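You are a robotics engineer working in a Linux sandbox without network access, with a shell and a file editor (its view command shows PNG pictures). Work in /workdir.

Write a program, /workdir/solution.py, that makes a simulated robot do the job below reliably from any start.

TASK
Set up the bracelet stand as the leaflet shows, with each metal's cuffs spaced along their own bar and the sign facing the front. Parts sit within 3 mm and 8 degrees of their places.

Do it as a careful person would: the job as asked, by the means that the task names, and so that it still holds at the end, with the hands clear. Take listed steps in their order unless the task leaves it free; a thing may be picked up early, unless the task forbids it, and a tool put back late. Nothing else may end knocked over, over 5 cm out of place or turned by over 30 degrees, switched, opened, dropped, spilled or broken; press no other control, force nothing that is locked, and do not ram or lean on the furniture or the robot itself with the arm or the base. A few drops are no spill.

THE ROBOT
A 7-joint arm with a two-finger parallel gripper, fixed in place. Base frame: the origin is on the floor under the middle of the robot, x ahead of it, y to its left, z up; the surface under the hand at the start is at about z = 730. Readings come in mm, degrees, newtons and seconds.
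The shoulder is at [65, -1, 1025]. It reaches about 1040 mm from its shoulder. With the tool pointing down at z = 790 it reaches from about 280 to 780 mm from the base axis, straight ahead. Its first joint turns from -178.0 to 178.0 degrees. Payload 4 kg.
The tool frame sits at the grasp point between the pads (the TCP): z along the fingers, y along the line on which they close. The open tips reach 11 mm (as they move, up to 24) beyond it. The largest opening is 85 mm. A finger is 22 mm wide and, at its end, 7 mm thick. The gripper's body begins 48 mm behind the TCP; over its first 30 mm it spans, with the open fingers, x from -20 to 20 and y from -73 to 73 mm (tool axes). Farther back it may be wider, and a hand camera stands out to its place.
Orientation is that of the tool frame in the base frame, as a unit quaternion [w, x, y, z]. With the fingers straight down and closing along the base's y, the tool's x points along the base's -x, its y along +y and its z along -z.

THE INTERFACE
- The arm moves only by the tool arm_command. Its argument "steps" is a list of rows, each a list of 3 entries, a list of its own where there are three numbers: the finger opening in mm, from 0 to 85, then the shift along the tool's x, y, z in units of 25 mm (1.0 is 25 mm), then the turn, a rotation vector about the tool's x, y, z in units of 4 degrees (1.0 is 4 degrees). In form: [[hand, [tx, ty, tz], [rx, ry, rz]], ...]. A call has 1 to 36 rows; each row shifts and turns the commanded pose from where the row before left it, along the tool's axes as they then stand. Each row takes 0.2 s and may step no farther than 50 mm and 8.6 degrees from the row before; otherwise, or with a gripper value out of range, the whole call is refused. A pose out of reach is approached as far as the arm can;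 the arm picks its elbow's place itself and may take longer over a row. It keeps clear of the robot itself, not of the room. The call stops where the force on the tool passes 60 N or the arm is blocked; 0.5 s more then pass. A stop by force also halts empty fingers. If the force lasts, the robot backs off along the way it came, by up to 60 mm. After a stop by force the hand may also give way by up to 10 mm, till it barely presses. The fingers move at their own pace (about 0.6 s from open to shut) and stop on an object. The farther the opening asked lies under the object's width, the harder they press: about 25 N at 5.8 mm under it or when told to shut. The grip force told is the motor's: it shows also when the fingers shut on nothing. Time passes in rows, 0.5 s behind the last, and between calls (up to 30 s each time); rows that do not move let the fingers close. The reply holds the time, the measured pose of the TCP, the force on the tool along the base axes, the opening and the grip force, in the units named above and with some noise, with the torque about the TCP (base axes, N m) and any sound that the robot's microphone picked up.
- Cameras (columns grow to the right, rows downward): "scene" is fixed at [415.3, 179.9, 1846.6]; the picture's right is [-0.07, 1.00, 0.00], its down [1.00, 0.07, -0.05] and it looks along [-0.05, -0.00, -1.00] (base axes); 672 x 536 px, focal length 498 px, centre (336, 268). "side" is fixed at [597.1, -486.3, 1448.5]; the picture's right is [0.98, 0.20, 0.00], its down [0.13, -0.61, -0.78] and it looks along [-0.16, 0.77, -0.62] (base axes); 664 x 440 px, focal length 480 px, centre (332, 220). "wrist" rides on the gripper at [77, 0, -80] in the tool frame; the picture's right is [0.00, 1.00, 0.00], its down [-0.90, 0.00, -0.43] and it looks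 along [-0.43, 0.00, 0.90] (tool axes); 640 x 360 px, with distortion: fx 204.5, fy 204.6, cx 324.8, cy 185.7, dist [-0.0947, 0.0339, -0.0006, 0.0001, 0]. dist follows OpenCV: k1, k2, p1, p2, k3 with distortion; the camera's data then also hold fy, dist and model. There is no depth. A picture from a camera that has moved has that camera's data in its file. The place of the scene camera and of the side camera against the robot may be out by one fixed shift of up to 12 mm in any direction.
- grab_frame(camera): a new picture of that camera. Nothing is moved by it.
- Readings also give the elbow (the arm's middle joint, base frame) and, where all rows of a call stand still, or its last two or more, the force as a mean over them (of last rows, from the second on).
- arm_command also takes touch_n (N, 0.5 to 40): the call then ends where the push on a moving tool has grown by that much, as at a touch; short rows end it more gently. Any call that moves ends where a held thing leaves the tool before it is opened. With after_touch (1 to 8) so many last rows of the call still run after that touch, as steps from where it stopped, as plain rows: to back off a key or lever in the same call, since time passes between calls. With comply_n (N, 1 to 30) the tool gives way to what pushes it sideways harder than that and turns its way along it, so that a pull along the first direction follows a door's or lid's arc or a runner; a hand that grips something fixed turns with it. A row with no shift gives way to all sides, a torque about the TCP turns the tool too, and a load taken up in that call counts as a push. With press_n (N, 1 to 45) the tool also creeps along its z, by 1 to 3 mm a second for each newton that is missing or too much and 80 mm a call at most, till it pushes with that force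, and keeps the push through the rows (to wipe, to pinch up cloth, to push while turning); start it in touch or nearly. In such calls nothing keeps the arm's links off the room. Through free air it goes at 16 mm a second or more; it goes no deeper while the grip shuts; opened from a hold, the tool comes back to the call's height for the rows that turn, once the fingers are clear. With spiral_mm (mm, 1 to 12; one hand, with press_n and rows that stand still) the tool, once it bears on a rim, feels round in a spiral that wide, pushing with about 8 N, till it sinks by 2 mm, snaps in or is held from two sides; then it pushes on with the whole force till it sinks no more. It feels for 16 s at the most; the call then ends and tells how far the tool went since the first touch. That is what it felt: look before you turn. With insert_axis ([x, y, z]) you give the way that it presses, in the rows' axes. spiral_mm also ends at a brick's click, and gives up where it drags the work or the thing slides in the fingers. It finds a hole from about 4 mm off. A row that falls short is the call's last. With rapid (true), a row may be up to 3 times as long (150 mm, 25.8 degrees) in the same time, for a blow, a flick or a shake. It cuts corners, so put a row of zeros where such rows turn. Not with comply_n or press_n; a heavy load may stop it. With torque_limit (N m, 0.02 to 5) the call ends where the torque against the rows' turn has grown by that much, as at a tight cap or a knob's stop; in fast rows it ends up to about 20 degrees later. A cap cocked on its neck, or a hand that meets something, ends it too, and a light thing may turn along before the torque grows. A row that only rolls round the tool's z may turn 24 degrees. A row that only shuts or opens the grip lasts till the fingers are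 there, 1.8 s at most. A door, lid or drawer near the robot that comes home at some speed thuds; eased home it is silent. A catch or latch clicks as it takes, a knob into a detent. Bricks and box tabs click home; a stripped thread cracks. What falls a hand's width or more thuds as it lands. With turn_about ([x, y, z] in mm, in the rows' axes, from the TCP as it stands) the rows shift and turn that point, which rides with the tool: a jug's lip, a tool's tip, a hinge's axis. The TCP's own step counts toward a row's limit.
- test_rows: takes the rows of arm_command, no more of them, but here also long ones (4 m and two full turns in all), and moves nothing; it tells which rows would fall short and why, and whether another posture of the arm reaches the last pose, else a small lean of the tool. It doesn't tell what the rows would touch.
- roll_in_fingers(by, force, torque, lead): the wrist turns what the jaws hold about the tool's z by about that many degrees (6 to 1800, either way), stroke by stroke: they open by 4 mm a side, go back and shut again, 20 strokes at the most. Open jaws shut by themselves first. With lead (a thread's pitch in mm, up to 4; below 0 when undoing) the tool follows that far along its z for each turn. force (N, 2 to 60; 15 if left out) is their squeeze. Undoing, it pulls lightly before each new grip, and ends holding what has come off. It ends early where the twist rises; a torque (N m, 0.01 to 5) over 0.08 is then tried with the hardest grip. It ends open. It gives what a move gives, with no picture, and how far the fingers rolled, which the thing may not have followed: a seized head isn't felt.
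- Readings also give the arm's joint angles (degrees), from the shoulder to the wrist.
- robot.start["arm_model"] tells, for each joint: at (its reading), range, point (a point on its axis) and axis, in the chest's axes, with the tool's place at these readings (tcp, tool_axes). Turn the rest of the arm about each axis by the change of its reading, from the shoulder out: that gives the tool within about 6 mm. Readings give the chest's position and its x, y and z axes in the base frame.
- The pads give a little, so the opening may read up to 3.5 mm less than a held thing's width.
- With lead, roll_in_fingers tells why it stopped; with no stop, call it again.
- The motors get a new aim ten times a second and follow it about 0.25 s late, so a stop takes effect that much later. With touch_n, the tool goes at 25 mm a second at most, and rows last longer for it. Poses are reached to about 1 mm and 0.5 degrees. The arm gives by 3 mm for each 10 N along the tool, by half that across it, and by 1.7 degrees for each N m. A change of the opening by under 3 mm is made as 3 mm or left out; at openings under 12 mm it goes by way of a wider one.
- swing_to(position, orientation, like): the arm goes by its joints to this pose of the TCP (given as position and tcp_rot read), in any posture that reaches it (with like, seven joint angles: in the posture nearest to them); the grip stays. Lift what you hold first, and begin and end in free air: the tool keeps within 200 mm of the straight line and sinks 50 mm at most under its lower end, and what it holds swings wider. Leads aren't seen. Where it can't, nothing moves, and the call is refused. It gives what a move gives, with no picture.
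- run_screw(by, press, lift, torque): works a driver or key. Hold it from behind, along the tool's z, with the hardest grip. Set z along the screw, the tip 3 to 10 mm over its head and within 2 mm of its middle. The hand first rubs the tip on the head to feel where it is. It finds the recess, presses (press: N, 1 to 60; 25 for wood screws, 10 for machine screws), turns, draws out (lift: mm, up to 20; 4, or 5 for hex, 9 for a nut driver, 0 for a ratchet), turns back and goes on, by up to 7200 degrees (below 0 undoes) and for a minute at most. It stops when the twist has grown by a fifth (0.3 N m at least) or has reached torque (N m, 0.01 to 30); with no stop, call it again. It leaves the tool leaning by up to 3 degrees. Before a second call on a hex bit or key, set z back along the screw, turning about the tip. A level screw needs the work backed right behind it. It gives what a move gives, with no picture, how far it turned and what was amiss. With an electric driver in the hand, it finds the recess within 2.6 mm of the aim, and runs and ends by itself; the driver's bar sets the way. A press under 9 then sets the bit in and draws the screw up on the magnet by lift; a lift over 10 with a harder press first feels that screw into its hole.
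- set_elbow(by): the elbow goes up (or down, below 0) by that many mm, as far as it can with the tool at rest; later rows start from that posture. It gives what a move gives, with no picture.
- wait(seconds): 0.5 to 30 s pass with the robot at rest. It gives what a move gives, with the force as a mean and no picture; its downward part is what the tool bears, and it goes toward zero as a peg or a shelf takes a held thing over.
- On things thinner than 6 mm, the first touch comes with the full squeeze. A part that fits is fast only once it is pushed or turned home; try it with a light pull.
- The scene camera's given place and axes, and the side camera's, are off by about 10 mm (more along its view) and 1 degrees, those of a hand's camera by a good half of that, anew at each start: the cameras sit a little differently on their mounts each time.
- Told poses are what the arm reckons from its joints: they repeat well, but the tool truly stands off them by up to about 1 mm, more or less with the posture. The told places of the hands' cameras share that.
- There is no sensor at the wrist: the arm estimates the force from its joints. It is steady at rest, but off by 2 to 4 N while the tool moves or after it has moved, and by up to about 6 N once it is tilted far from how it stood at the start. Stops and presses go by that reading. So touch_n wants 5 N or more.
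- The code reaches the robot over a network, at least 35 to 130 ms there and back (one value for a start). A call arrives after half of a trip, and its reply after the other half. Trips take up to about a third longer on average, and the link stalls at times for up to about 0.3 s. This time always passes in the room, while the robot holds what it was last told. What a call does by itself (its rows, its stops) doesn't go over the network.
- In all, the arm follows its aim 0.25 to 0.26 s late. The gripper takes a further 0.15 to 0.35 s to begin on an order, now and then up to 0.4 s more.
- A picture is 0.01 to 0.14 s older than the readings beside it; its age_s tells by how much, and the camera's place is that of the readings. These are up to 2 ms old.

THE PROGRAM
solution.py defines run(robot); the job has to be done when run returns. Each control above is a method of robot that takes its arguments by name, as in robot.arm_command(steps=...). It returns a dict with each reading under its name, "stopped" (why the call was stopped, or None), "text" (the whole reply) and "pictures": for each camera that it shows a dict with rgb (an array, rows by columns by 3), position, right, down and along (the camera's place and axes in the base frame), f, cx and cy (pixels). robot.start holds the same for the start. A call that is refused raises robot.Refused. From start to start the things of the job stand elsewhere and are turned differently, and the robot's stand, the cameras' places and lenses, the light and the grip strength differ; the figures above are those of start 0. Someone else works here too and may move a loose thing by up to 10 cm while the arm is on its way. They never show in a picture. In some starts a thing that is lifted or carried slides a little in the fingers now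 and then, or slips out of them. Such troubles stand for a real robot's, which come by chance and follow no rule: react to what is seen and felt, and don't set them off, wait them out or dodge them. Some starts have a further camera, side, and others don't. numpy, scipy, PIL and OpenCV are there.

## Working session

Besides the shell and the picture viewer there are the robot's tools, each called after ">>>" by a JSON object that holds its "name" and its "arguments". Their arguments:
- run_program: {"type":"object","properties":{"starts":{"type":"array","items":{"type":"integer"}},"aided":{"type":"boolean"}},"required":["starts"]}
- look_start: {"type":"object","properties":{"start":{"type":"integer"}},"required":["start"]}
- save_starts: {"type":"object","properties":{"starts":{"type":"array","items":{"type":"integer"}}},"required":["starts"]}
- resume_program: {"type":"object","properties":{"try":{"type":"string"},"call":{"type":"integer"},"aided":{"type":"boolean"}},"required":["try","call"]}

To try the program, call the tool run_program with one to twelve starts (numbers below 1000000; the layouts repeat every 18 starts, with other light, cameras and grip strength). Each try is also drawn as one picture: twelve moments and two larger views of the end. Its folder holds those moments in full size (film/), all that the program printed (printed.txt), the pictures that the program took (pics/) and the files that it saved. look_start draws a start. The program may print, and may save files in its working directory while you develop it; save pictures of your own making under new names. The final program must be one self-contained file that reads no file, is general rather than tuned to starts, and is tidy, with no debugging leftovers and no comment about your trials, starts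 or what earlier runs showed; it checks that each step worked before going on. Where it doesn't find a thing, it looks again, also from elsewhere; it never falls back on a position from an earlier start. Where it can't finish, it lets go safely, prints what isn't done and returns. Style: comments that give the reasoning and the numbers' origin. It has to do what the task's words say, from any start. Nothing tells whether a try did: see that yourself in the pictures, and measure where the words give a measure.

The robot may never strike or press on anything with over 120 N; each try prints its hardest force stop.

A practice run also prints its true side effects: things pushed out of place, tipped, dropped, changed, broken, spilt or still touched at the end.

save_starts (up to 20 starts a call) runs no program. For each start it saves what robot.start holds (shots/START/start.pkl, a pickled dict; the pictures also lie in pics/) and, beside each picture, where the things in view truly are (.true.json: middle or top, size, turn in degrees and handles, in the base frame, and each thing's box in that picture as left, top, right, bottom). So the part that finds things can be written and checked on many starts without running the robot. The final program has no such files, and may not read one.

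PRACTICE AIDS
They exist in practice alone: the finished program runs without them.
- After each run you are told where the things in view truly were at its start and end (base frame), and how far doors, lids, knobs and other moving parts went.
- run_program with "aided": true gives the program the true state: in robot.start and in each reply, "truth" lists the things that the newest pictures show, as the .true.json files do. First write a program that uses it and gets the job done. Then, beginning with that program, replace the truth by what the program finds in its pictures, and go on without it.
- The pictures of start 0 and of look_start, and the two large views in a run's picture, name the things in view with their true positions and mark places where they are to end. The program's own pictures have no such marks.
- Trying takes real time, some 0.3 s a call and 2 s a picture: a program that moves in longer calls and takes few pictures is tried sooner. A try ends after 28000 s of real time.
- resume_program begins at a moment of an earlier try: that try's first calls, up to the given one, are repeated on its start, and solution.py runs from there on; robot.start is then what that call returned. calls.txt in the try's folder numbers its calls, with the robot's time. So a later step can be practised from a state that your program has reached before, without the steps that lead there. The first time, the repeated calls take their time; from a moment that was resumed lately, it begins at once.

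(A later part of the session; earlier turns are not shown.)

>>> {"name": "run_program", "arguments": {"starts": [160,161,162,163,164,165,166,167,168,169,170,171]}}

```text
start 160: the program ran to its end; ended at 1077 s after 578 calls; force stops 0; side effects: none; picture: runs/047_start160/film.png
truly, at the start (base frame, mm): stepped side middle [491.0, 284.0, 811.0], turned -90.0 degrees; stepped side middle [491.0, 236.0, 811.0], turned -90.0 degrees; velvet bar middle [481.0, 184.0, 751.0], turned 0.0 degrees; velvet bar middle [481.0, 129.0, 751.0], turned 0.0 degrees; velvet bar middle [481.0, 74.0, 751.0], turned 0.0 degrees; copper cuff middle [451.0, -428.0, 776.0], turned -90.0 degrees; copper cuff middle [351.0, -380.0, 776.0], turned -90.0 degrees; copper cuff middle [551.0, -476.0, 776.0], turned -90.0 degrees; brass cuff middle [351.0, -476.0, 776.0], turned -90.0 degrees; brass cuff middle [451.0, -380.0, 776.0], turned -90.0 degrees; brass cuff middle [551.0, -428.0, 776.0], turned -90.0 degrees; aluminium cuff middle [551.0, -380.0, 776.0], turned -90.0 degrees; aluminium cuff middle [451.0, -476.0, 776.0], turned -90.0 degrees; aluminium cuff middle [351.0, -428.0, 776.0], turned -90.0 degrees; shop sign middle [319.0, 144.0, 760.0], turned -90.0 degrees; ring post middle [270.0, -212.0, 767.0], turned -133.0 degrees
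truly, at the end (base frame, mm): stepped side middle [421.0, 7.0, 816.0], turned -90.0 degrees; stepped side middle [422.0, -193.0, 816.0], turned -90.0 degrees; velvet bar middle [483.0, -93.0, 878.0], turned -90.0 degrees; velvet bar middle [421.0, -93.0, 848.0], turned -90.0 degrees; velvet bar middle [359.0, -92.0, 818.0], turned -90.0 degrees; copper cuff middle [359.0, -93.0, 805.0], turned -90.0 degrees; copper cuff middle [359.0, -38.0, 805.0], turned -90.0 degrees; copper cuff middle [359.0, -149.0, 805.0], turned -90.0 degrees; brass cuff middle [421.0, -37.0, 835.0], turned -90.0 degrees; brass cuff middle [421.0, -93.0, 835.0], turned -90.0 degrees; brass cuff middle [421.0, -148.0, 835.0], turned -90.0 degrees; aluminium cuff middle [484.0, -147.0, 865.0], turned -89.0 degrees; aluminium cuff middle [483.0, -93.0, 865.0], turned -90.0 degrees; aluminium cuff middle [483.0, -38.0, 865.0], turned -90.0 degrees; shop sign middle [317.0, -93.0, 765.0], turned -90.0 degrees; ring post middle [381.0, -253.0, 782.0], turned -180.0 degrees
The stand is set up.

start 161: the program ran to its end; ended at 1326 s after 715 calls; force stops 0; side effects: none; picture: runs/047_start161/film.png
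truly, at the start (base frame, mm): stepped side middle [491.0, 284.0, 811.0], turned -90.0 degrees; stepped side middle [491.0, 236.0, 811.0], turned -90.0 degrees; velvet bar middle [481.0, 184.0, 751.0], turned 0.0 degrees; velvet bar middle [481.0, 129.0, 751.0], turned 0.0 degrees; velvet bar middle [481.0, 74.0, 751.0], turned 0.0 degrees; copper cuff middle [451.0, -428.0, 776.0], turned -90.0 degrees; copper cuff middle [351.0, -380.0, 776.0], turned -90.0 degrees; copper cuff middle [551.0, -476.0, 776.0], turned -90.0 degrees; brass cuff middle [351.0, -476.0, 776.0], turned -90.0 degrees; brass cuff middle [451.0, -380.0, 776.0], turned -90.0 degrees; brass cuff middle [551.0, -428.0, 776.0], turned -90.0 degrees; aluminium cuff middle [551.0, -380.0, 776.0], turned -90.0 degrees; aluminium cuff middle [451.0, -476.0, 776.0], turned -90.0 degrees; aluminium cuff middle [351.0, -428.0, 776.0], turned -90.0 degrees; shop sign middle [319.0, 144.0, 760.0], turned -90.0 degrees; ring post middle [563.0, -249.0, 776.0], turned -131.0 degrees
truly, at the end (base frame, mm): stepped side middle [420.0, 7.0, 816.0], turned -90.0 degrees; stepped side middle [421.0, -193.0, 816.0], turned -90.0 degrees; velvet bar middle [483.0, -93.0, 878.0], turned -90.0 degrees; velvet bar middle [421.0, -93.0, 848.0], turned -90.0 degrees; velvet bar middle [359.0, -93.0, 818.0], turned -90.0 degrees; copper cuff middle [359.0, -92.0, 805.0], turned -89.0 degrees; copper cuff middle [358.0, -39.0, 805.0], turned -90.0 degrees; copper cuff middle [359.0, -148.0, 805.0], turned -89.0 degrees; brass cuff middle [420.0, -37.0, 835.0], turned -88.0 degrees; brass cuff middle [421.0, -92.0, 835.0], turned -89.0 degrees; brass cuff middle [421.0, -147.0, 835.0], turned -88.0 degrees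; aluminium cuff middle [483.0, -148.0, 865.0], turned -90.0 degrees; aluminium cuff middle [482.0, -93.0, 865.0], turned -90.0 degrees; aluminium cuff middle [482.0, -39.0, 865.0], turned -90.0 degrees; shop sign middle [317.0, -93.0, 765.0], turned -90.0 degrees; ring post middle [381.0, -253.0, 782.0], turned 90.0 degrees
Trouble: the fingers, at 0 mm, do not hold the silver ring as they should.
The stand is set up.

start 162: the program ran to its end; ended at 1575 s after 835 calls; force stops 0; side effects: none; picture: runs/047_start162/film.png
truly, at the start (base frame, mm): stepped side middle [182.0, 583.0, 811.0], turned -45.0 degrees; stepped side middle [216.0, 549.0, 811.0], turned -45.0 degrees; velvet bar middle [245.0, 506.0, 751.0], turned 45.0 degrees; velvet bar middle [284.0, 467.0, 751.0], turned 45.0 degrees; velvet bar middle [323.0, 428.0, 751.0], turned 45.0 degrees; copper cuff middle [657.0, 52.0, 776.0], turned -45.0 degrees; copper cuff middle [552.0, 15.0, 776.0], turned -45.0 degrees; copper cuff middle [762.0, 88.0, 776.0], turned -45.0 degrees; brass cuff middle [620.0, -53.0, 776.0], turned -45.0 degrees; brass cuff middle [623.0, 86.0, 776.0], turned -45.0 degrees; brass cuff middle [728.0, 122.0, 776.0], turned -45.0 degrees; aluminium cuff middle [694.0, 156.0, 776.0], turned -45.0 degrees; aluminium cuff middle [691.0, 18.0, 776.0], turned -45.0 degrees; aluminium cuff middle [586.0, -19.0, 776.0], turned -45.0 degrees; shop sign middle [159.0, 363.0, 760.0], turned -45.0 degrees; ring post middle [684.0, 219.0, 776.0], turned 79.0 degrees
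truly, at the end (base frame, mm): stepped side middle [328.0, 338.0, 816.0], turned -45.0 degrees; stepped side middle [469.0, 196.0, 816.0], turned -45.0 degrees; velvet bar middle [442.0, 310.0, 878.0], turned -45.0 degrees; velvet bar middle [399.0, 266.0, 848.0], turned -45.0 degrees; velvet bar middle [354.0, 224.0, 818.0], turned -45.0 degrees; copper cuff middle [355.0, 223.0, 805.0], turned -45.0 degrees; copper cuff middle [316.0, 262.0, 805.0], turned -45.0 degrees; copper cuff middle [394.0, 184.0, 805.0], turned -45.0 degrees; brass cuff middle [359.0, 306.0, 835.0], turned -45.0 degrees; brass cuff middle [398.0, 266.0, 835.0], turned -45.0 degrees; brass cuff middle [437.0, 227.0, 835.0], turned -45.0 degrees; aluminium cuff middle [481.0, 272.0, 865.0], turned -45.0 degrees; aluminium cuff middle [443.0, 311.0, 865.0], turned -45.0 degrees; aluminium cuff middle [404.0, 349.0, 865.0], turned -45.0 degrees; shop sign middle [325.0, 193.0, 765.0], turned -45.0 degrees; ring post middle [483.0, 126.0, 782.0], turned -44.0 degrees
The stand is set up.

start 163: the program ran to its end; ended at 1265 s after 666 calls; force stops 0; side effects: none; picture: runs/047_start163/film.png
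truly, at the start (base frame, mm): stepped side middle [252.0, 583.0, 811.0], turned -45.0 degrees; stepped side middle [286.0, 549.0, 811.0], turned -45.0 degrees; velvet bar middle [316.0, 506.0, 751.0], turned 45.0 degrees; velvet bar middle [355.0, 467.0, 751.0], turned 45.0 degrees; velvet bar middle [394.0, 428.0, 751.0], turned 45.0 degrees; copper cuff middle [728.0, 52.0, 776.0], turned -45.0 degrees; copper cuff middle [623.0, 15.0, 776.0], turned -45.0 degrees; copper cuff middle [832.0, 88.0, 776.0], turned -45.0 degrees; brass cuff middle [691.0, -53.0, 776.0], turned -45.0 degrees; brass cuff middle [694.0, 86.0, 776.0], turned -45.0 degrees; brass cuff middle [798.0, 122.0, 776.0], turned -45.0 degrees; aluminium cuff middle [764.0, 156.0, 776.0], turned -45.0 degrees; aluminium cuff middle [762.0, 18.0, 776.0], turned -45.0 degrees; aluminium cuff middle [657.0, -19.0, 776.0], turned -45.0 degrees; shop sign middle [230.0, 363.0, 760.0], turned -45.0 degrees; ring post middle [375.0, 148.0, 767.0], turned -104.0 degrees
truly, at the end (base frame, mm): stepped side middle [399.0, 338.0, 816.0], turned -45.0 degrees; stepped side middle [540.0, 196.0, 816.0], turned -45.0 degrees; velvet bar middle [513.0, 311.0, 878.0], turned -45.0 degrees; velvet bar middle [470.0, 266.0, 848.0], turned -45.0 degrees; velvet bar middle [426.0, 223.0, 818.0], turned -45.0 degrees; copper cuff middle [426.0, 223.0, 805.0], turned -45.0 degrees; copper cuff middle [388.0, 262.0, 805.0], turned -45.0 degrees; copper cuff middle [465.0, 184.0, 805.0], turned -45.0 degrees; brass cuff middle [430.0, 306.0, 835.0], turned -45.0 degrees; brass cuff middle [469.0, 267.0, 835.0], turned -45.0 degrees; brass cuff middle [508.0, 228.0, 835.0], turned -44.0 degrees; aluminium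 cuff middle [553.0, 272.0, 865.0], turned -45.0 degrees; aluminium cuff middle [513.0, 311.0, 865.0], turned -45.0 degrees; aluminium cuff middle [474.0, 350.0, 865.0], turned -45.0 degrees; shop sign middle [397.0, 194.0, 765.0], turned -45.0 degrees; ring post middle [555.0, 126.0, 782.0], turned -45.0 degrees
The stand is set up.

start 164: the program ran to its end; ended at 1224 s after 648 calls; force stops 0; side effects: none; picture: runs/047_start164/film.png
truly, at the start (base frame, mm): stepped side middle [182.0, 583.0, 811.0], turned -45.0 degrees; stepped side middle [216.0, 549.0, 811.0], turned -45.0 degrees; velvet bar middle [245.0, 506.0, 751.0], turned 45.0 degrees; velvet bar middle [284.0, 467.0, 751.0], turned 45.0 degrees; velvet bar middle [323.0, 428.0, 751.0], turned 45.0 degrees; copper cuff middle [657.0, 52.0, 776.0], turned -45.0 degrees; copper cuff middle [552.0, 15.0, 776.0], turned -45.0 degrees; copper cuff middle [762.0, 88.0, 776.0], turned -45.0 degrees; brass cuff middle [620.0, -53.0, 776.0], turned -45.0 degrees; brass cuff middle [623.0, 86.0, 776.0], turned -45.0 degrees; brass cuff middle [728.0, 122.0, 776.0], turned -45.0 degrees; aluminium cuff middle [694.0, 156.0, 776.0], turned -45.0 degrees; aluminium cuff middle [691.0, 18.0, 776.0], turned -45.0 degrees; aluminium cuff middle [586.0, -19.0, 776.0], turned -45.0 degrees; shop sign middle [159.0, 363.0, 760.0], turned -45.0 degrees; ring post middle [663.0, 230.0, 776.0], turned -20.0 degrees
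truly, at the end (base frame, mm): stepped side middle [329.0, 338.0, 816.0], turned -45.0 degrees; stepped side middle [469.0, 196.0, 816.0], turned -45.0 degrees; velvet bar middle [442.0, 311.0, 878.0], turned -45.0 degrees; velvet bar middle [399.0, 268.0, 848.0], turned -45.0 degrees; velvet bar middle [354.0, 224.0, 818.0], turned -45.0 degrees; copper cuff middle [355.0, 222.0, 805.0], turned -45.0 degrees; copper cuff middle [316.0, 263.0, 805.0], turned -44.0 degrees; copper cuff middle [394.0, 184.0, 805.0], turned -45.0 degrees; brass cuff middle [360.0, 307.0, 835.0], turned -45.0 degrees; brass cuff middle [398.0, 268.0, 835.0], turned -45.0 degrees; brass cuff middle [437.0, 228.0, 835.0], turned -45.0 degrees; aluminium cuff middle [482.0, 271.0, 865.0], turned -45.0 degrees; aluminium cuff middle [443.0, 311.0, 865.0], turned -45.0 degrees; aluminium cuff middle [404.0, 350.0, 865.0], turned -45.0 degrees; shop sign middle [325.0, 193.0, 765.0], turned -45.0 degrees; ring post middle [483.0, 126.0, 782.0], turned -135.0 degrees
Trouble: the fingers, at 22 mm, do not hold the silver ring as they should.
The stand is set up.

start 165: the program ran to its end; ended at 1831 s after 930 calls; force stops 0; side effects: none; picture: runs/047_start165/film.png
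truly, at the start (base frame, mm): stepped side middle [252.0, 654.0, 811.0], turned -45.0 degrees; stepped side middle [286.0, 620.0, 811.0], turned -45.0 degrees; velvet bar middle [316.0, 576.0, 751.0], turned 45.0 degrees; velvet bar middle [355.0, 537.0, 751.0], turned 45.0 degrees; velvet bar middle [394.0, 499.0, 751.0], turned 45.0 degrees; copper cuff middle [728.0, 122.0, 776.0], turned -45.0 degrees; copper cuff middle [623.0, 86.0, 776.0], turned -45.0 degrees; copper cuff middle [832.0, 159.0, 776.0], turned -45.0 degrees; brass cuff middle [691.0, 18.0, 776.0], turned -45.0 degrees; brass cuff middle [694.0, 156.0, 776.0], turned -45.0 degrees; brass cuff middle [798.0, 193.0, 776.0], turned -45.0 degrees; aluminium cuff middle [764.0, 227.0, 776.0], turned -45.0 degrees; aluminium cuff middle [762.0, 88.0, 776.0], turned -45.0 degrees; aluminium cuff middle [657.0, 52.0, 776.0], turned -45.0 degrees; shop sign middle [230.0, 433.0, 760.0], turned -45.0 degrees; ring post middle [593.0, 444.0, 776.0], turned 62.0 degrees
truly, at the end (base frame, mm): stepped side middle [399.0, 409.0, 816.0], turned -45.0 degrees; stepped side middle [540.0, 267.0, 816.0], turned -45.0 degrees; velvet bar middle [514.0, 381.0, 878.0], turned -45.0 degrees; velvet bar middle [469.0, 338.0, 848.0], turned -45.0 degrees; velvet bar middle [426.0, 294.0, 818.0], turned -45.0 degrees; copper cuff middle [426.0, 294.0, 805.0], turned -44.0 degrees; copper cuff middle [388.0, 332.0, 805.0], turned -45.0 degrees; copper cuff middle [464.0, 254.0, 805.0], turned -44.0 degrees; brass cuff middle [430.0, 376.0, 835.0], turned -45.0 degrees; brass cuff middle [469.0, 337.0, 835.0], turned -44.0 degrees; brass cuff middle [508.0, 298.0, 835.0], turned -45.0 degrees; aluminium cuff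 middle [552.0, 343.0, 865.0], turned -45.0 degrees; aluminium cuff middle [514.0, 381.0, 865.0], turned -45.0 degrees; aluminium cuff middle [475.0, 420.0, 865.0], turned -45.0 degrees; shop sign middle [396.0, 264.0, 765.0], turned -45.0 degrees; ring post middle [554.0, 196.0, 782.0], turned -45.0 degrees
Trouble: the bar slipped out of the fingers.
Trouble: the brass cuff has shifted in the fingers.
Trouble: the brass cuff slipped out of the fingers.
The stand is set up.

start 166: the program ran to its end; ended at 1284 s after 661 calls; force stops 0; side effects: none; picture: runs/047_start166/film.png
truly, at the start (base frame, mm): stepped side middle [182.0, 654.0, 811.0], turned -45.0 degrees; stepped side middle [216.0, 620.0, 811.0], turned -45.0 degrees; velvet bar middle [245.0, 576.0, 751.0], turned 45.0 degrees; velvet bar middle [284.0, 537.0, 751.0], turned 45.0 degrees; velvet bar middle [323.0, 499.0, 751.0], turned 45.0 degrees; copper cuff middle [657.0, 122.0, 776.0], turned -45.0 degrees; copper cuff middle [552.0, 86.0, 776.0], turned -45.0 degrees; copper cuff middle [762.0, 159.0, 776.0], turned -45.0 degrees; brass cuff middle [620.0, 18.0, 776.0], turned -45.0 degrees; brass cuff middle [623.0, 156.0, 776.0], turned -45.0 degrees; brass cuff middle [728.0, 193.0, 776.0], turned -45.0 degrees; aluminium cuff middle [694.0, 227.0, 776.0], turned -45.0 degrees; aluminium cuff middle [691.0, 88.0, 776.0], turned -45.0 degrees; aluminium cuff middle [586.0, 52.0, 776.0], turned -45.0 degrees; shop sign middle [159.0, 433.0, 760.0], turned -45.0 degrees; ring post middle [416.0, 105.0, 767.0], turned -86.0 degrees
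truly, at the end (base frame, mm): stepped side middle [328.0, 408.0, 816.0], turned -45.0 degrees; stepped side middle [470.0, 267.0, 816.0], turned -45.0 degrees; velvet bar middle [442.0, 382.0, 878.0], turned -45.0 degrees; velvet bar middle [400.0, 337.0, 848.0], turned -45.0 degrees; velvet bar middle [355.0, 294.0, 818.0], turned -45.0 degrees; copper cuff middle [355.0, 294.0, 805.0], turned -44.0 degrees; copper cuff middle [317.0, 333.0, 805.0], turned -45.0 degrees; copper cuff middle [394.0, 254.0, 805.0], turned -45.0 degrees; brass cuff middle [359.0, 377.0, 835.0], turned -45.0 degrees; brass cuff middle [398.0, 338.0, 835.0], turned -45.0 degrees; brass cuff middle [437.0, 299.0, 835.0], turned -44.0 degrees; aluminium cuff middle [481.0, 343.0, 865.0], turned -45.0 degrees; aluminium cuff middle [443.0, 381.0, 865.0], turned -45.0 degrees; aluminium cuff middle [404.0, 420.0, 865.0], turned -45.0 degrees; shop sign middle [326.0, 264.0, 765.0], turned -45.0 degrees; ring post middle [484.0, 196.0, 782.0], turned -135.0 degrees
The stand is set up.

start 167: the program ran to its end; ended at 1206 s after 649 calls; force stops 0; side effects: none; picture: runs/047_start167/film.png
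truly, at the start (base frame, mm): stepped side middle [491.0, 184.0, 811.0], turned -90.0 degrees; stepped side middle [491.0, 136.0, 811.0], turned -90.0 degrees; velvet bar middle [481.0, 84.0, 751.0], turned 0.0 degrees; velvet bar middle [481.0, 29.0, 751.0], turned 0.0 degrees; velvet bar middle [481.0, -26.0, 751.0], turned 0.0 degrees; copper cuff middle [451.0, -528.0, 776.0], turned -90.0 degrees; copper cuff middle [351.0, -480.0, 776.0], turned -90.0 degrees; copper cuff middle [551.0, -576.0, 776.0], turned -90.0 degrees; brass cuff middle [351.0, -576.0, 776.0], turned -90.0 degrees; brass cuff middle [451.0, -480.0, 776.0], turned -90.0 degrees; brass cuff middle [551.0, -528.0, 776.0], turned -90.0 degrees; aluminium cuff middle [551.0, -480.0, 776.0], turned -90.0 degrees; aluminium cuff middle [451.0, -576.0, 776.0], turned -90.0 degrees; aluminium cuff middle [351.0, -528.0, 776.0], turned -90.0 degrees; shop sign middle [319.0, 44.0, 760.0], turned -90.0 degrees; ring post middle [590.0, -177.0, 776.0], turned -14.0 degrees
truly, at the end (base frame, mm): stepped side middle [420.0, -93.0, 816.0], turned -90.0 degrees; stepped side middle [421.0, -293.0, 816.0], turned -90.0 degrees; velvet bar middle [483.0, -193.0, 878.0], turned -90.0 degrees; velvet bar middle [421.0, -192.0, 848.0], turned -90.0 degrees; velvet bar middle [359.0, -193.0, 818.0], turned -90.0 degrees; copper cuff middle [359.0, -193.0, 805.0], turned -89.0 degrees; copper cuff middle [359.0, -138.0, 805.0], turned -90.0 degrees; copper cuff middle [358.0, -248.0, 805.0], turned -89.0 degrees; brass cuff middle [420.0, -139.0, 835.0], turned -90.0 degrees; brass cuff middle [421.0, -193.0, 835.0], turned -90.0 degrees; brass cuff middle [421.0, -248.0, 835.0], turned -90.0 degrees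; aluminium cuff middle [483.0, -248.0, 865.0], turned -89.0 degrees; aluminium cuff middle [483.0, -193.0, 865.0], turned -89.0 degrees; aluminium cuff middle [482.0, -138.0, 865.0], turned -90.0 degrees; shop sign middle [317.0, -193.0, 765.0], turned -90.0 degrees; ring post middle [381.0, -353.0, 782.0], turned -180.0 degrees
The stand is set up.

start 168: the program ran to its end; ended at 418 s after 197 calls; force stops 0; side effects: none; picture: runs/047_start168/film.png
truly, at the start (base frame, mm): stepped side middle [441.0, 284.0, 811.0], turned -90.0 degrees; stepped side middle [441.0, 236.0, 811.0], turned -90.0 degrees; velvet bar middle [431.0, 184.0, 751.0], turned 0.0 degrees; velvet bar middle [431.0, 129.0, 751.0], turned 0.0 degrees; velvet bar middle [431.0, 74.0, 751.0], turned 0.0 degrees; copper cuff middle [401.0, -428.0, 776.0], turned -90.0 degrees; copper cuff middle [301.0, -380.0, 776.0], turned -90.0 degrees; copper cuff middle [501.0, -476.0, 776.0], turned -90.0 degrees; brass cuff middle [301.0, -476.0, 776.0], turned -90.0 degrees; brass cuff middle [401.0, -380.0, 776.0], turned -90.0 degrees; brass cuff middle [501.0, -428.0, 776.0], turned -90.0 degrees; aluminium cuff middle [501.0, -380.0, 776.0], turned -90.0 degrees; aluminium cuff middle [401.0, -476.0, 776.0], turned -90.0 degrees; aluminium cuff middle [301.0, -428.0, 776.0], turned -90.0 degrees; shop sign middle [269.0, 144.0, 760.0], turned -90.0 degrees; ring post middle [532.0, -329.0, 776.0], turned 55.0 degrees
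truly, at the end (base frame, mm): stepped side middle [338.0, -34.0, 816.0], turned -90.0 degrees; stepped side middle [339.0, -237.0, 816.0], turned -90.0 degrees; velvet bar middle [430.0, 183.0, 751.0], turned 0.0 degrees; velvet bar middle [338.0, -134.0, 848.0], turned -89.0 degrees; velvet bar middle [277.0, -135.0, 818.0], turned -89.0 degrees; copper cuff middle [401.0, -428.0, 776.0], turned -90.0 degrees; copper cuff middle [301.0, -380.0, 776.0], turned -90.0 degrees; copper cuff middle [501.0, -476.0, 776.0], turned -90.0 degrees; brass cuff middle [301.0, -476.0, 776.0], turned -90.0 degrees; brass cuff middle [401.0, -380.0, 776.0], turned -90.0 degrees; brass cuff middle [501.0, -428.0, 776.0], turned -90.0 degrees; aluminium cuff middle [501.0, -380.0, 776.0], turned -90.0 degrees; aluminium cuff middle [401.0, -476.0, 776.0], turned -90.0 degrees; aluminium cuff middle [301.0, -428.0, 776.0], turned -90.0 degrees; shop sign middle [269.0, 144.0, 760.0], turned -90.0 degrees; ring post middle [532.0, -329.0, 776.0], turned 55.0 degrees
Trouble: the bar has shifted in the fingers.
Stopped: the mat is not where it was.
Not in place: bar, aluminium cuff, aluminium cuff, aluminium cuff, brass cuff, brass cuff, brass cuff, copper cuff, copper cuff, copper cuff, post, brass ring, silver ring, sign.

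start 169: the program ran to its end; ended at 1125 s after 591 calls; force stops 0; side effects: none; picture: runs/047_start169/film.png
truly, at the start (base frame, mm): stepped side middle [491.0, 334.0, 811.0], turned -90.0 degrees; stepped side middle [491.0, 286.0, 811.0], turned -90.0 degrees; velvet bar middle [481.0, 234.0, 751.0], turned 0.0 degrees; velvet bar middle [481.0, 179.0, 751.0], turned 0.0 degrees; velvet bar middle [481.0, 124.0, 751.0], turned 0.0 degrees; copper cuff middle [451.0, -378.0, 776.0], turned -90.0 degrees; copper cuff middle [351.0, -330.0, 776.0], turned -90.0 degrees; copper cuff middle [551.0, -426.0, 776.0], turned -90.0 degrees; brass cuff middle [351.0, -426.0, 776.0], turned -90.0 degrees; brass cuff middle [451.0, -330.0, 776.0], turned -90.0 degrees; brass cuff middle [551.0, -378.0, 776.0], turned -90.0 degrees; aluminium cuff middle [551.0, -330.0, 776.0], turned -90.0 degrees; aluminium cuff middle [451.0, -426.0, 776.0], turned -90.0 degrees; aluminium cuff middle [351.0, -378.0, 776.0], turned -90.0 degrees; shop sign middle [319.0, 194.0, 760.0], turned -90.0 degrees; ring post middle [643.0, 92.0, 767.0], turned -41.0 degrees
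truly, at the end (base frame, mm): stepped side middle [421.0, 57.0, 816.0], turned -90.0 degrees; stepped side middle [421.0, -143.0, 816.0], turned -90.0 degrees; velvet bar middle [483.0, -42.0, 878.0], turned -90.0 degrees; velvet bar middle [421.0, -43.0, 848.0], turned -90.0 degrees; velvet bar middle [359.0, -42.0, 818.0], turned -90.0 degrees; copper cuff middle [360.0, -43.0, 805.0], turned -90.0 degrees; copper cuff middle [359.0, 12.0, 805.0], turned -89.0 degrees; copper cuff middle [360.0, -98.0, 805.0], turned -90.0 degrees; brass cuff middle [420.0, 12.0, 835.0], turned -90.0 degrees; brass cuff middle [421.0, -43.0, 835.0], turned -90.0 degrees; brass cuff middle [421.0, -98.0, 835.0], turned -90.0 degrees; aluminium cuff middle [483.0, -98.0, 865.0], turned -90.0 degrees; aluminium cuff middle [483.0, -42.0, 865.0], turned -90.0 degrees; aluminium cuff middle [483.0, 11.0, 865.0], turned -90.0 degrees; shop sign middle [317.0, -43.0, 765.0], turned -90.0 degrees; ring post middle [381.0, -203.0, 782.0], turned 90.0 degrees
The stand is set up.

start 170: the program ran to its end; ended at 1192 s after 616 calls; force stops 0; side effects: none; picture: runs/047_start170/film.png
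truly, at the start (base frame, mm): stepped side middle [252.0, 513.0, 811.0], turned -45.0 degrees; stepped side middle [286.0, 479.0, 811.0], turned -45.0 degrees; velvet bar middle [316.0, 435.0, 751.0], turned 45.0 degrees; velvet bar middle [355.0, 396.0, 751.0], turned 45.0 degrees; velvet bar middle [394.0, 357.0, 751.0], turned 45.0 degrees; copper cuff middle [728.0, -19.0, 776.0], turned -45.0 degrees; copper cuff middle [623.0, -56.0, 776.0], turned -45.0 degrees; copper cuff middle [832.0, 18.0, 776.0], turned -45.0 degrees; brass cuff middle [691.0, -124.0, 776.0], turned -45.0 degrees; brass cuff middle [694.0, 15.0, 776.0], turned -45.0 degrees; brass cuff middle [798.0, 52.0, 776.0], turned -45.0 degrees; aluminium cuff middle [764.0, 86.0, 776.0], turned -45.0 degrees; aluminium cuff middle [762.0, -53.0, 776.0], turned -45.0 degrees; aluminium cuff middle [657.0, -90.0, 776.0], turned -45.0 degrees; shop sign middle [230.0, 292.0, 760.0], turned -45.0 degrees; ring post middle [631.0, 3.0, 776.0], turned 48.0 degrees
truly, at the end (base frame, mm): stepped side middle [399.0, 267.0, 816.0], turned -45.0 degrees; stepped side middle [540.0, 126.0, 816.0], turned -45.0 degrees; velvet bar middle [513.0, 240.0, 878.0], turned -45.0 degrees; velvet bar middle [470.0, 197.0, 848.0], turned -45.0 degrees; velvet bar middle [425.0, 153.0, 818.0], turned -45.0 degrees; copper cuff middle [426.0, 152.0, 805.0], turned -45.0 degrees; copper cuff middle [388.0, 190.0, 805.0], turned -45.0 degrees; copper cuff middle [464.0, 114.0, 805.0], turned -44.0 degrees; brass cuff middle [431.0, 236.0, 835.0], turned -44.0 degrees; brass cuff middle [469.0, 197.0, 835.0], turned -45.0 degrees; brass cuff middle [508.0, 157.0, 835.0], turned -45.0 degrees; aluminium cuff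 middle [553.0, 201.0, 865.0], turned -46.0 degrees; aluminium cuff middle [513.0, 240.0, 865.0], turned -45.0 degrees; aluminium cuff middle [475.0, 279.0, 865.0], turned -44.0 degrees; shop sign middle [396.0, 123.0, 765.0], turned -45.0 degrees; ring post middle [555.0, 55.0, 782.0], turned -45.0 degrees
The stand is set up.

start 171: the program ran to its end; ended at 408 s after 190 calls; force stops 0; side effects: none; picture: runs/047_start171/film.png
truly, at the start (base frame, mm): stepped side middle [217.0, 619.0, 811.0], turned -45.0 degrees; stepped side middle [251.0, 585.0, 811.0], turned -45.0 degrees; velvet bar middle [281.0, 541.0, 751.0], turned 45.0 degrees; velvet bar middle [320.0, 502.0, 751.0], turned 45.0 degrees; velvet bar middle [359.0, 463.0, 751.0], turned 45.0 degrees; copper cuff middle [692.0, 87.0, 776.0], turned -45.0 degrees; copper cuff middle [588.0, 50.0, 776.0], turned -45.0 degrees; copper cuff middle [797.0, 124.0, 776.0], turned -45.0 degrees; brass cuff middle [655.0, -18.0, 776.0], turned -45.0 degrees; brass cuff middle [658.0, 121.0, 776.0], turned -45.0 degrees; brass cuff middle [763.0, 158.0, 776.0], turned -45.0 degrees; aluminium cuff middle [729.0, 192.0, 776.0], turned -45.0 degrees; aluminium cuff middle [726.0, 53.0, 776.0], turned -45.0 degrees; aluminium cuff middle [622.0, 16.0, 776.0], turned -45.0 degrees; shop sign middle [194.0, 398.0, 760.0], turned -45.0 degrees; ring post middle [510.0, 560.0, 767.0], turned 20.0 degrees
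truly, at the end (base frame, mm): stepped side middle [392.0, 341.0, 816.0], turned -49.0 degrees; stepped side middle [523.0, 190.0, 816.0], turned -49.0 degrees; velvet bar middle [248.0, 506.0, 753.0], turned 45.0 degrees; velvet bar middle [458.0, 265.0, 848.0], turned -49.0 degrees; velvet bar middle [410.0, 224.0, 818.0], turned -49.0 degrees; copper cuff middle [692.0, 87.0, 776.0], turned -45.0 degrees; copper cuff middle [588.0, 50.0, 776.0], turned -45.0 degrees; copper cuff middle [797.0, 124.0, 776.0], turned -45.0 degrees; brass cuff middle [656.0, -18.0, 776.0], turned -45.0 degrees; brass cuff middle [658.0, 121.0, 776.0], turned -45.0 degrees; brass cuff middle [763.0, 158.0, 776.0], turned -45.0 degrees; aluminium cuff middle [729.0, 192.0, 776.0], turned -45.0 degrees; aluminium cuff middle [726.0, 53.0, 776.0], turned -45.0 degrees; aluminium cuff middle [622.0, 16.0, 776.0], turned -45.0 degrees; shop sign middle [193.0, 397.0, 760.0], turned -45.0 degrees; ring post middle [510.0, 560.0, 767.0], turned 20.0 degrees
Trouble: the bar has shifted in the fingers.
Stopped: the mat is not where it was.
Not in place: bar, aluminium cuff, aluminium cuff, aluminium cuff, brass cuff, brass cuff, brass cuff, copper cuff, copper cuff, copper cuff, post, brass ring, silver ring, sign.
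```

```bash
cd /workdir && ls runs | tail -14 && ls runs/047_start168 runs/047_start168/film && cat runs/047_start168/printed.txt && tail -40 runs/047_start168/calls.txt | cut -c1-220
```

```text
046_start158
046_start159
047_start160
047_start161
047_start162
047_start163
047_start164
047_start165
047_start166
047_start167
047_start168
047_start169
047_start170
047_start171
runs/047_start168:
calls.txt
film
film.png
pics
printed.txt
solution.py

runs/047_start168/film:
00_0s.png
01_21s.png
02_39s.png
03_80s.png
04_113s.png
05_147s.png
06_186s.png
07_225s.png
08_267s.png
09_315s.png
10_375s.png
11_418s.png
Trouble: the bar has shifted in the fingers.
Stopped: the mat is not where it was.
Not in place: bar, aluminium cuff, aluminium cuff, aluminium cuff, brass cuff, brass cuff, brass cuff, copper cuff, copper cuff, copper cuff, post, brass ring, silver ring, sign.
158 339.8 s arm_command
159 339.9 s grab_frame
160 344.5 s arm_command
161 345.4 s set_elbow
162 345.4 s grab_frame
163 353.3 s arm_command
164 354.2 s arm_command
165 354.2 s grab_frame
166 360.1 s arm_command
167 361.4 s arm_command
168 361.4 s grab_frame
169 364.0 s arm_command
170 364.9 s arm_command
171 366.1 s arm_command
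172 366.1 s grab_frame
173 368.9 s arm_command
174 369.0 s grab_frame
175 371.0 s arm_command
176 374.5 s arm_command
177 375.3 s arm_command
178 375.3 s grab_frame
179 377.5 s arm_command
180 381.1 s arm_command
181 383.6 s arm_command
182 386.4 s arm_command
183 388.2 s arm_command
184 390.0 s arm_command
185 391.6 s arm_command
186 395.4 s arm_command
187 395.4 s grab_frame
188 399.1 s arm_command
189 400.1 s set_elbow
190 400.2 s grab_frame
191 403.8 s arm_command
192 405.3 s set_elbow
193 405.3 s grab_frame
194 408.9 s arm_command
195 409.8 s set_elbow
196 409.8 s grab_frame
197 418.1 s arm_command
```

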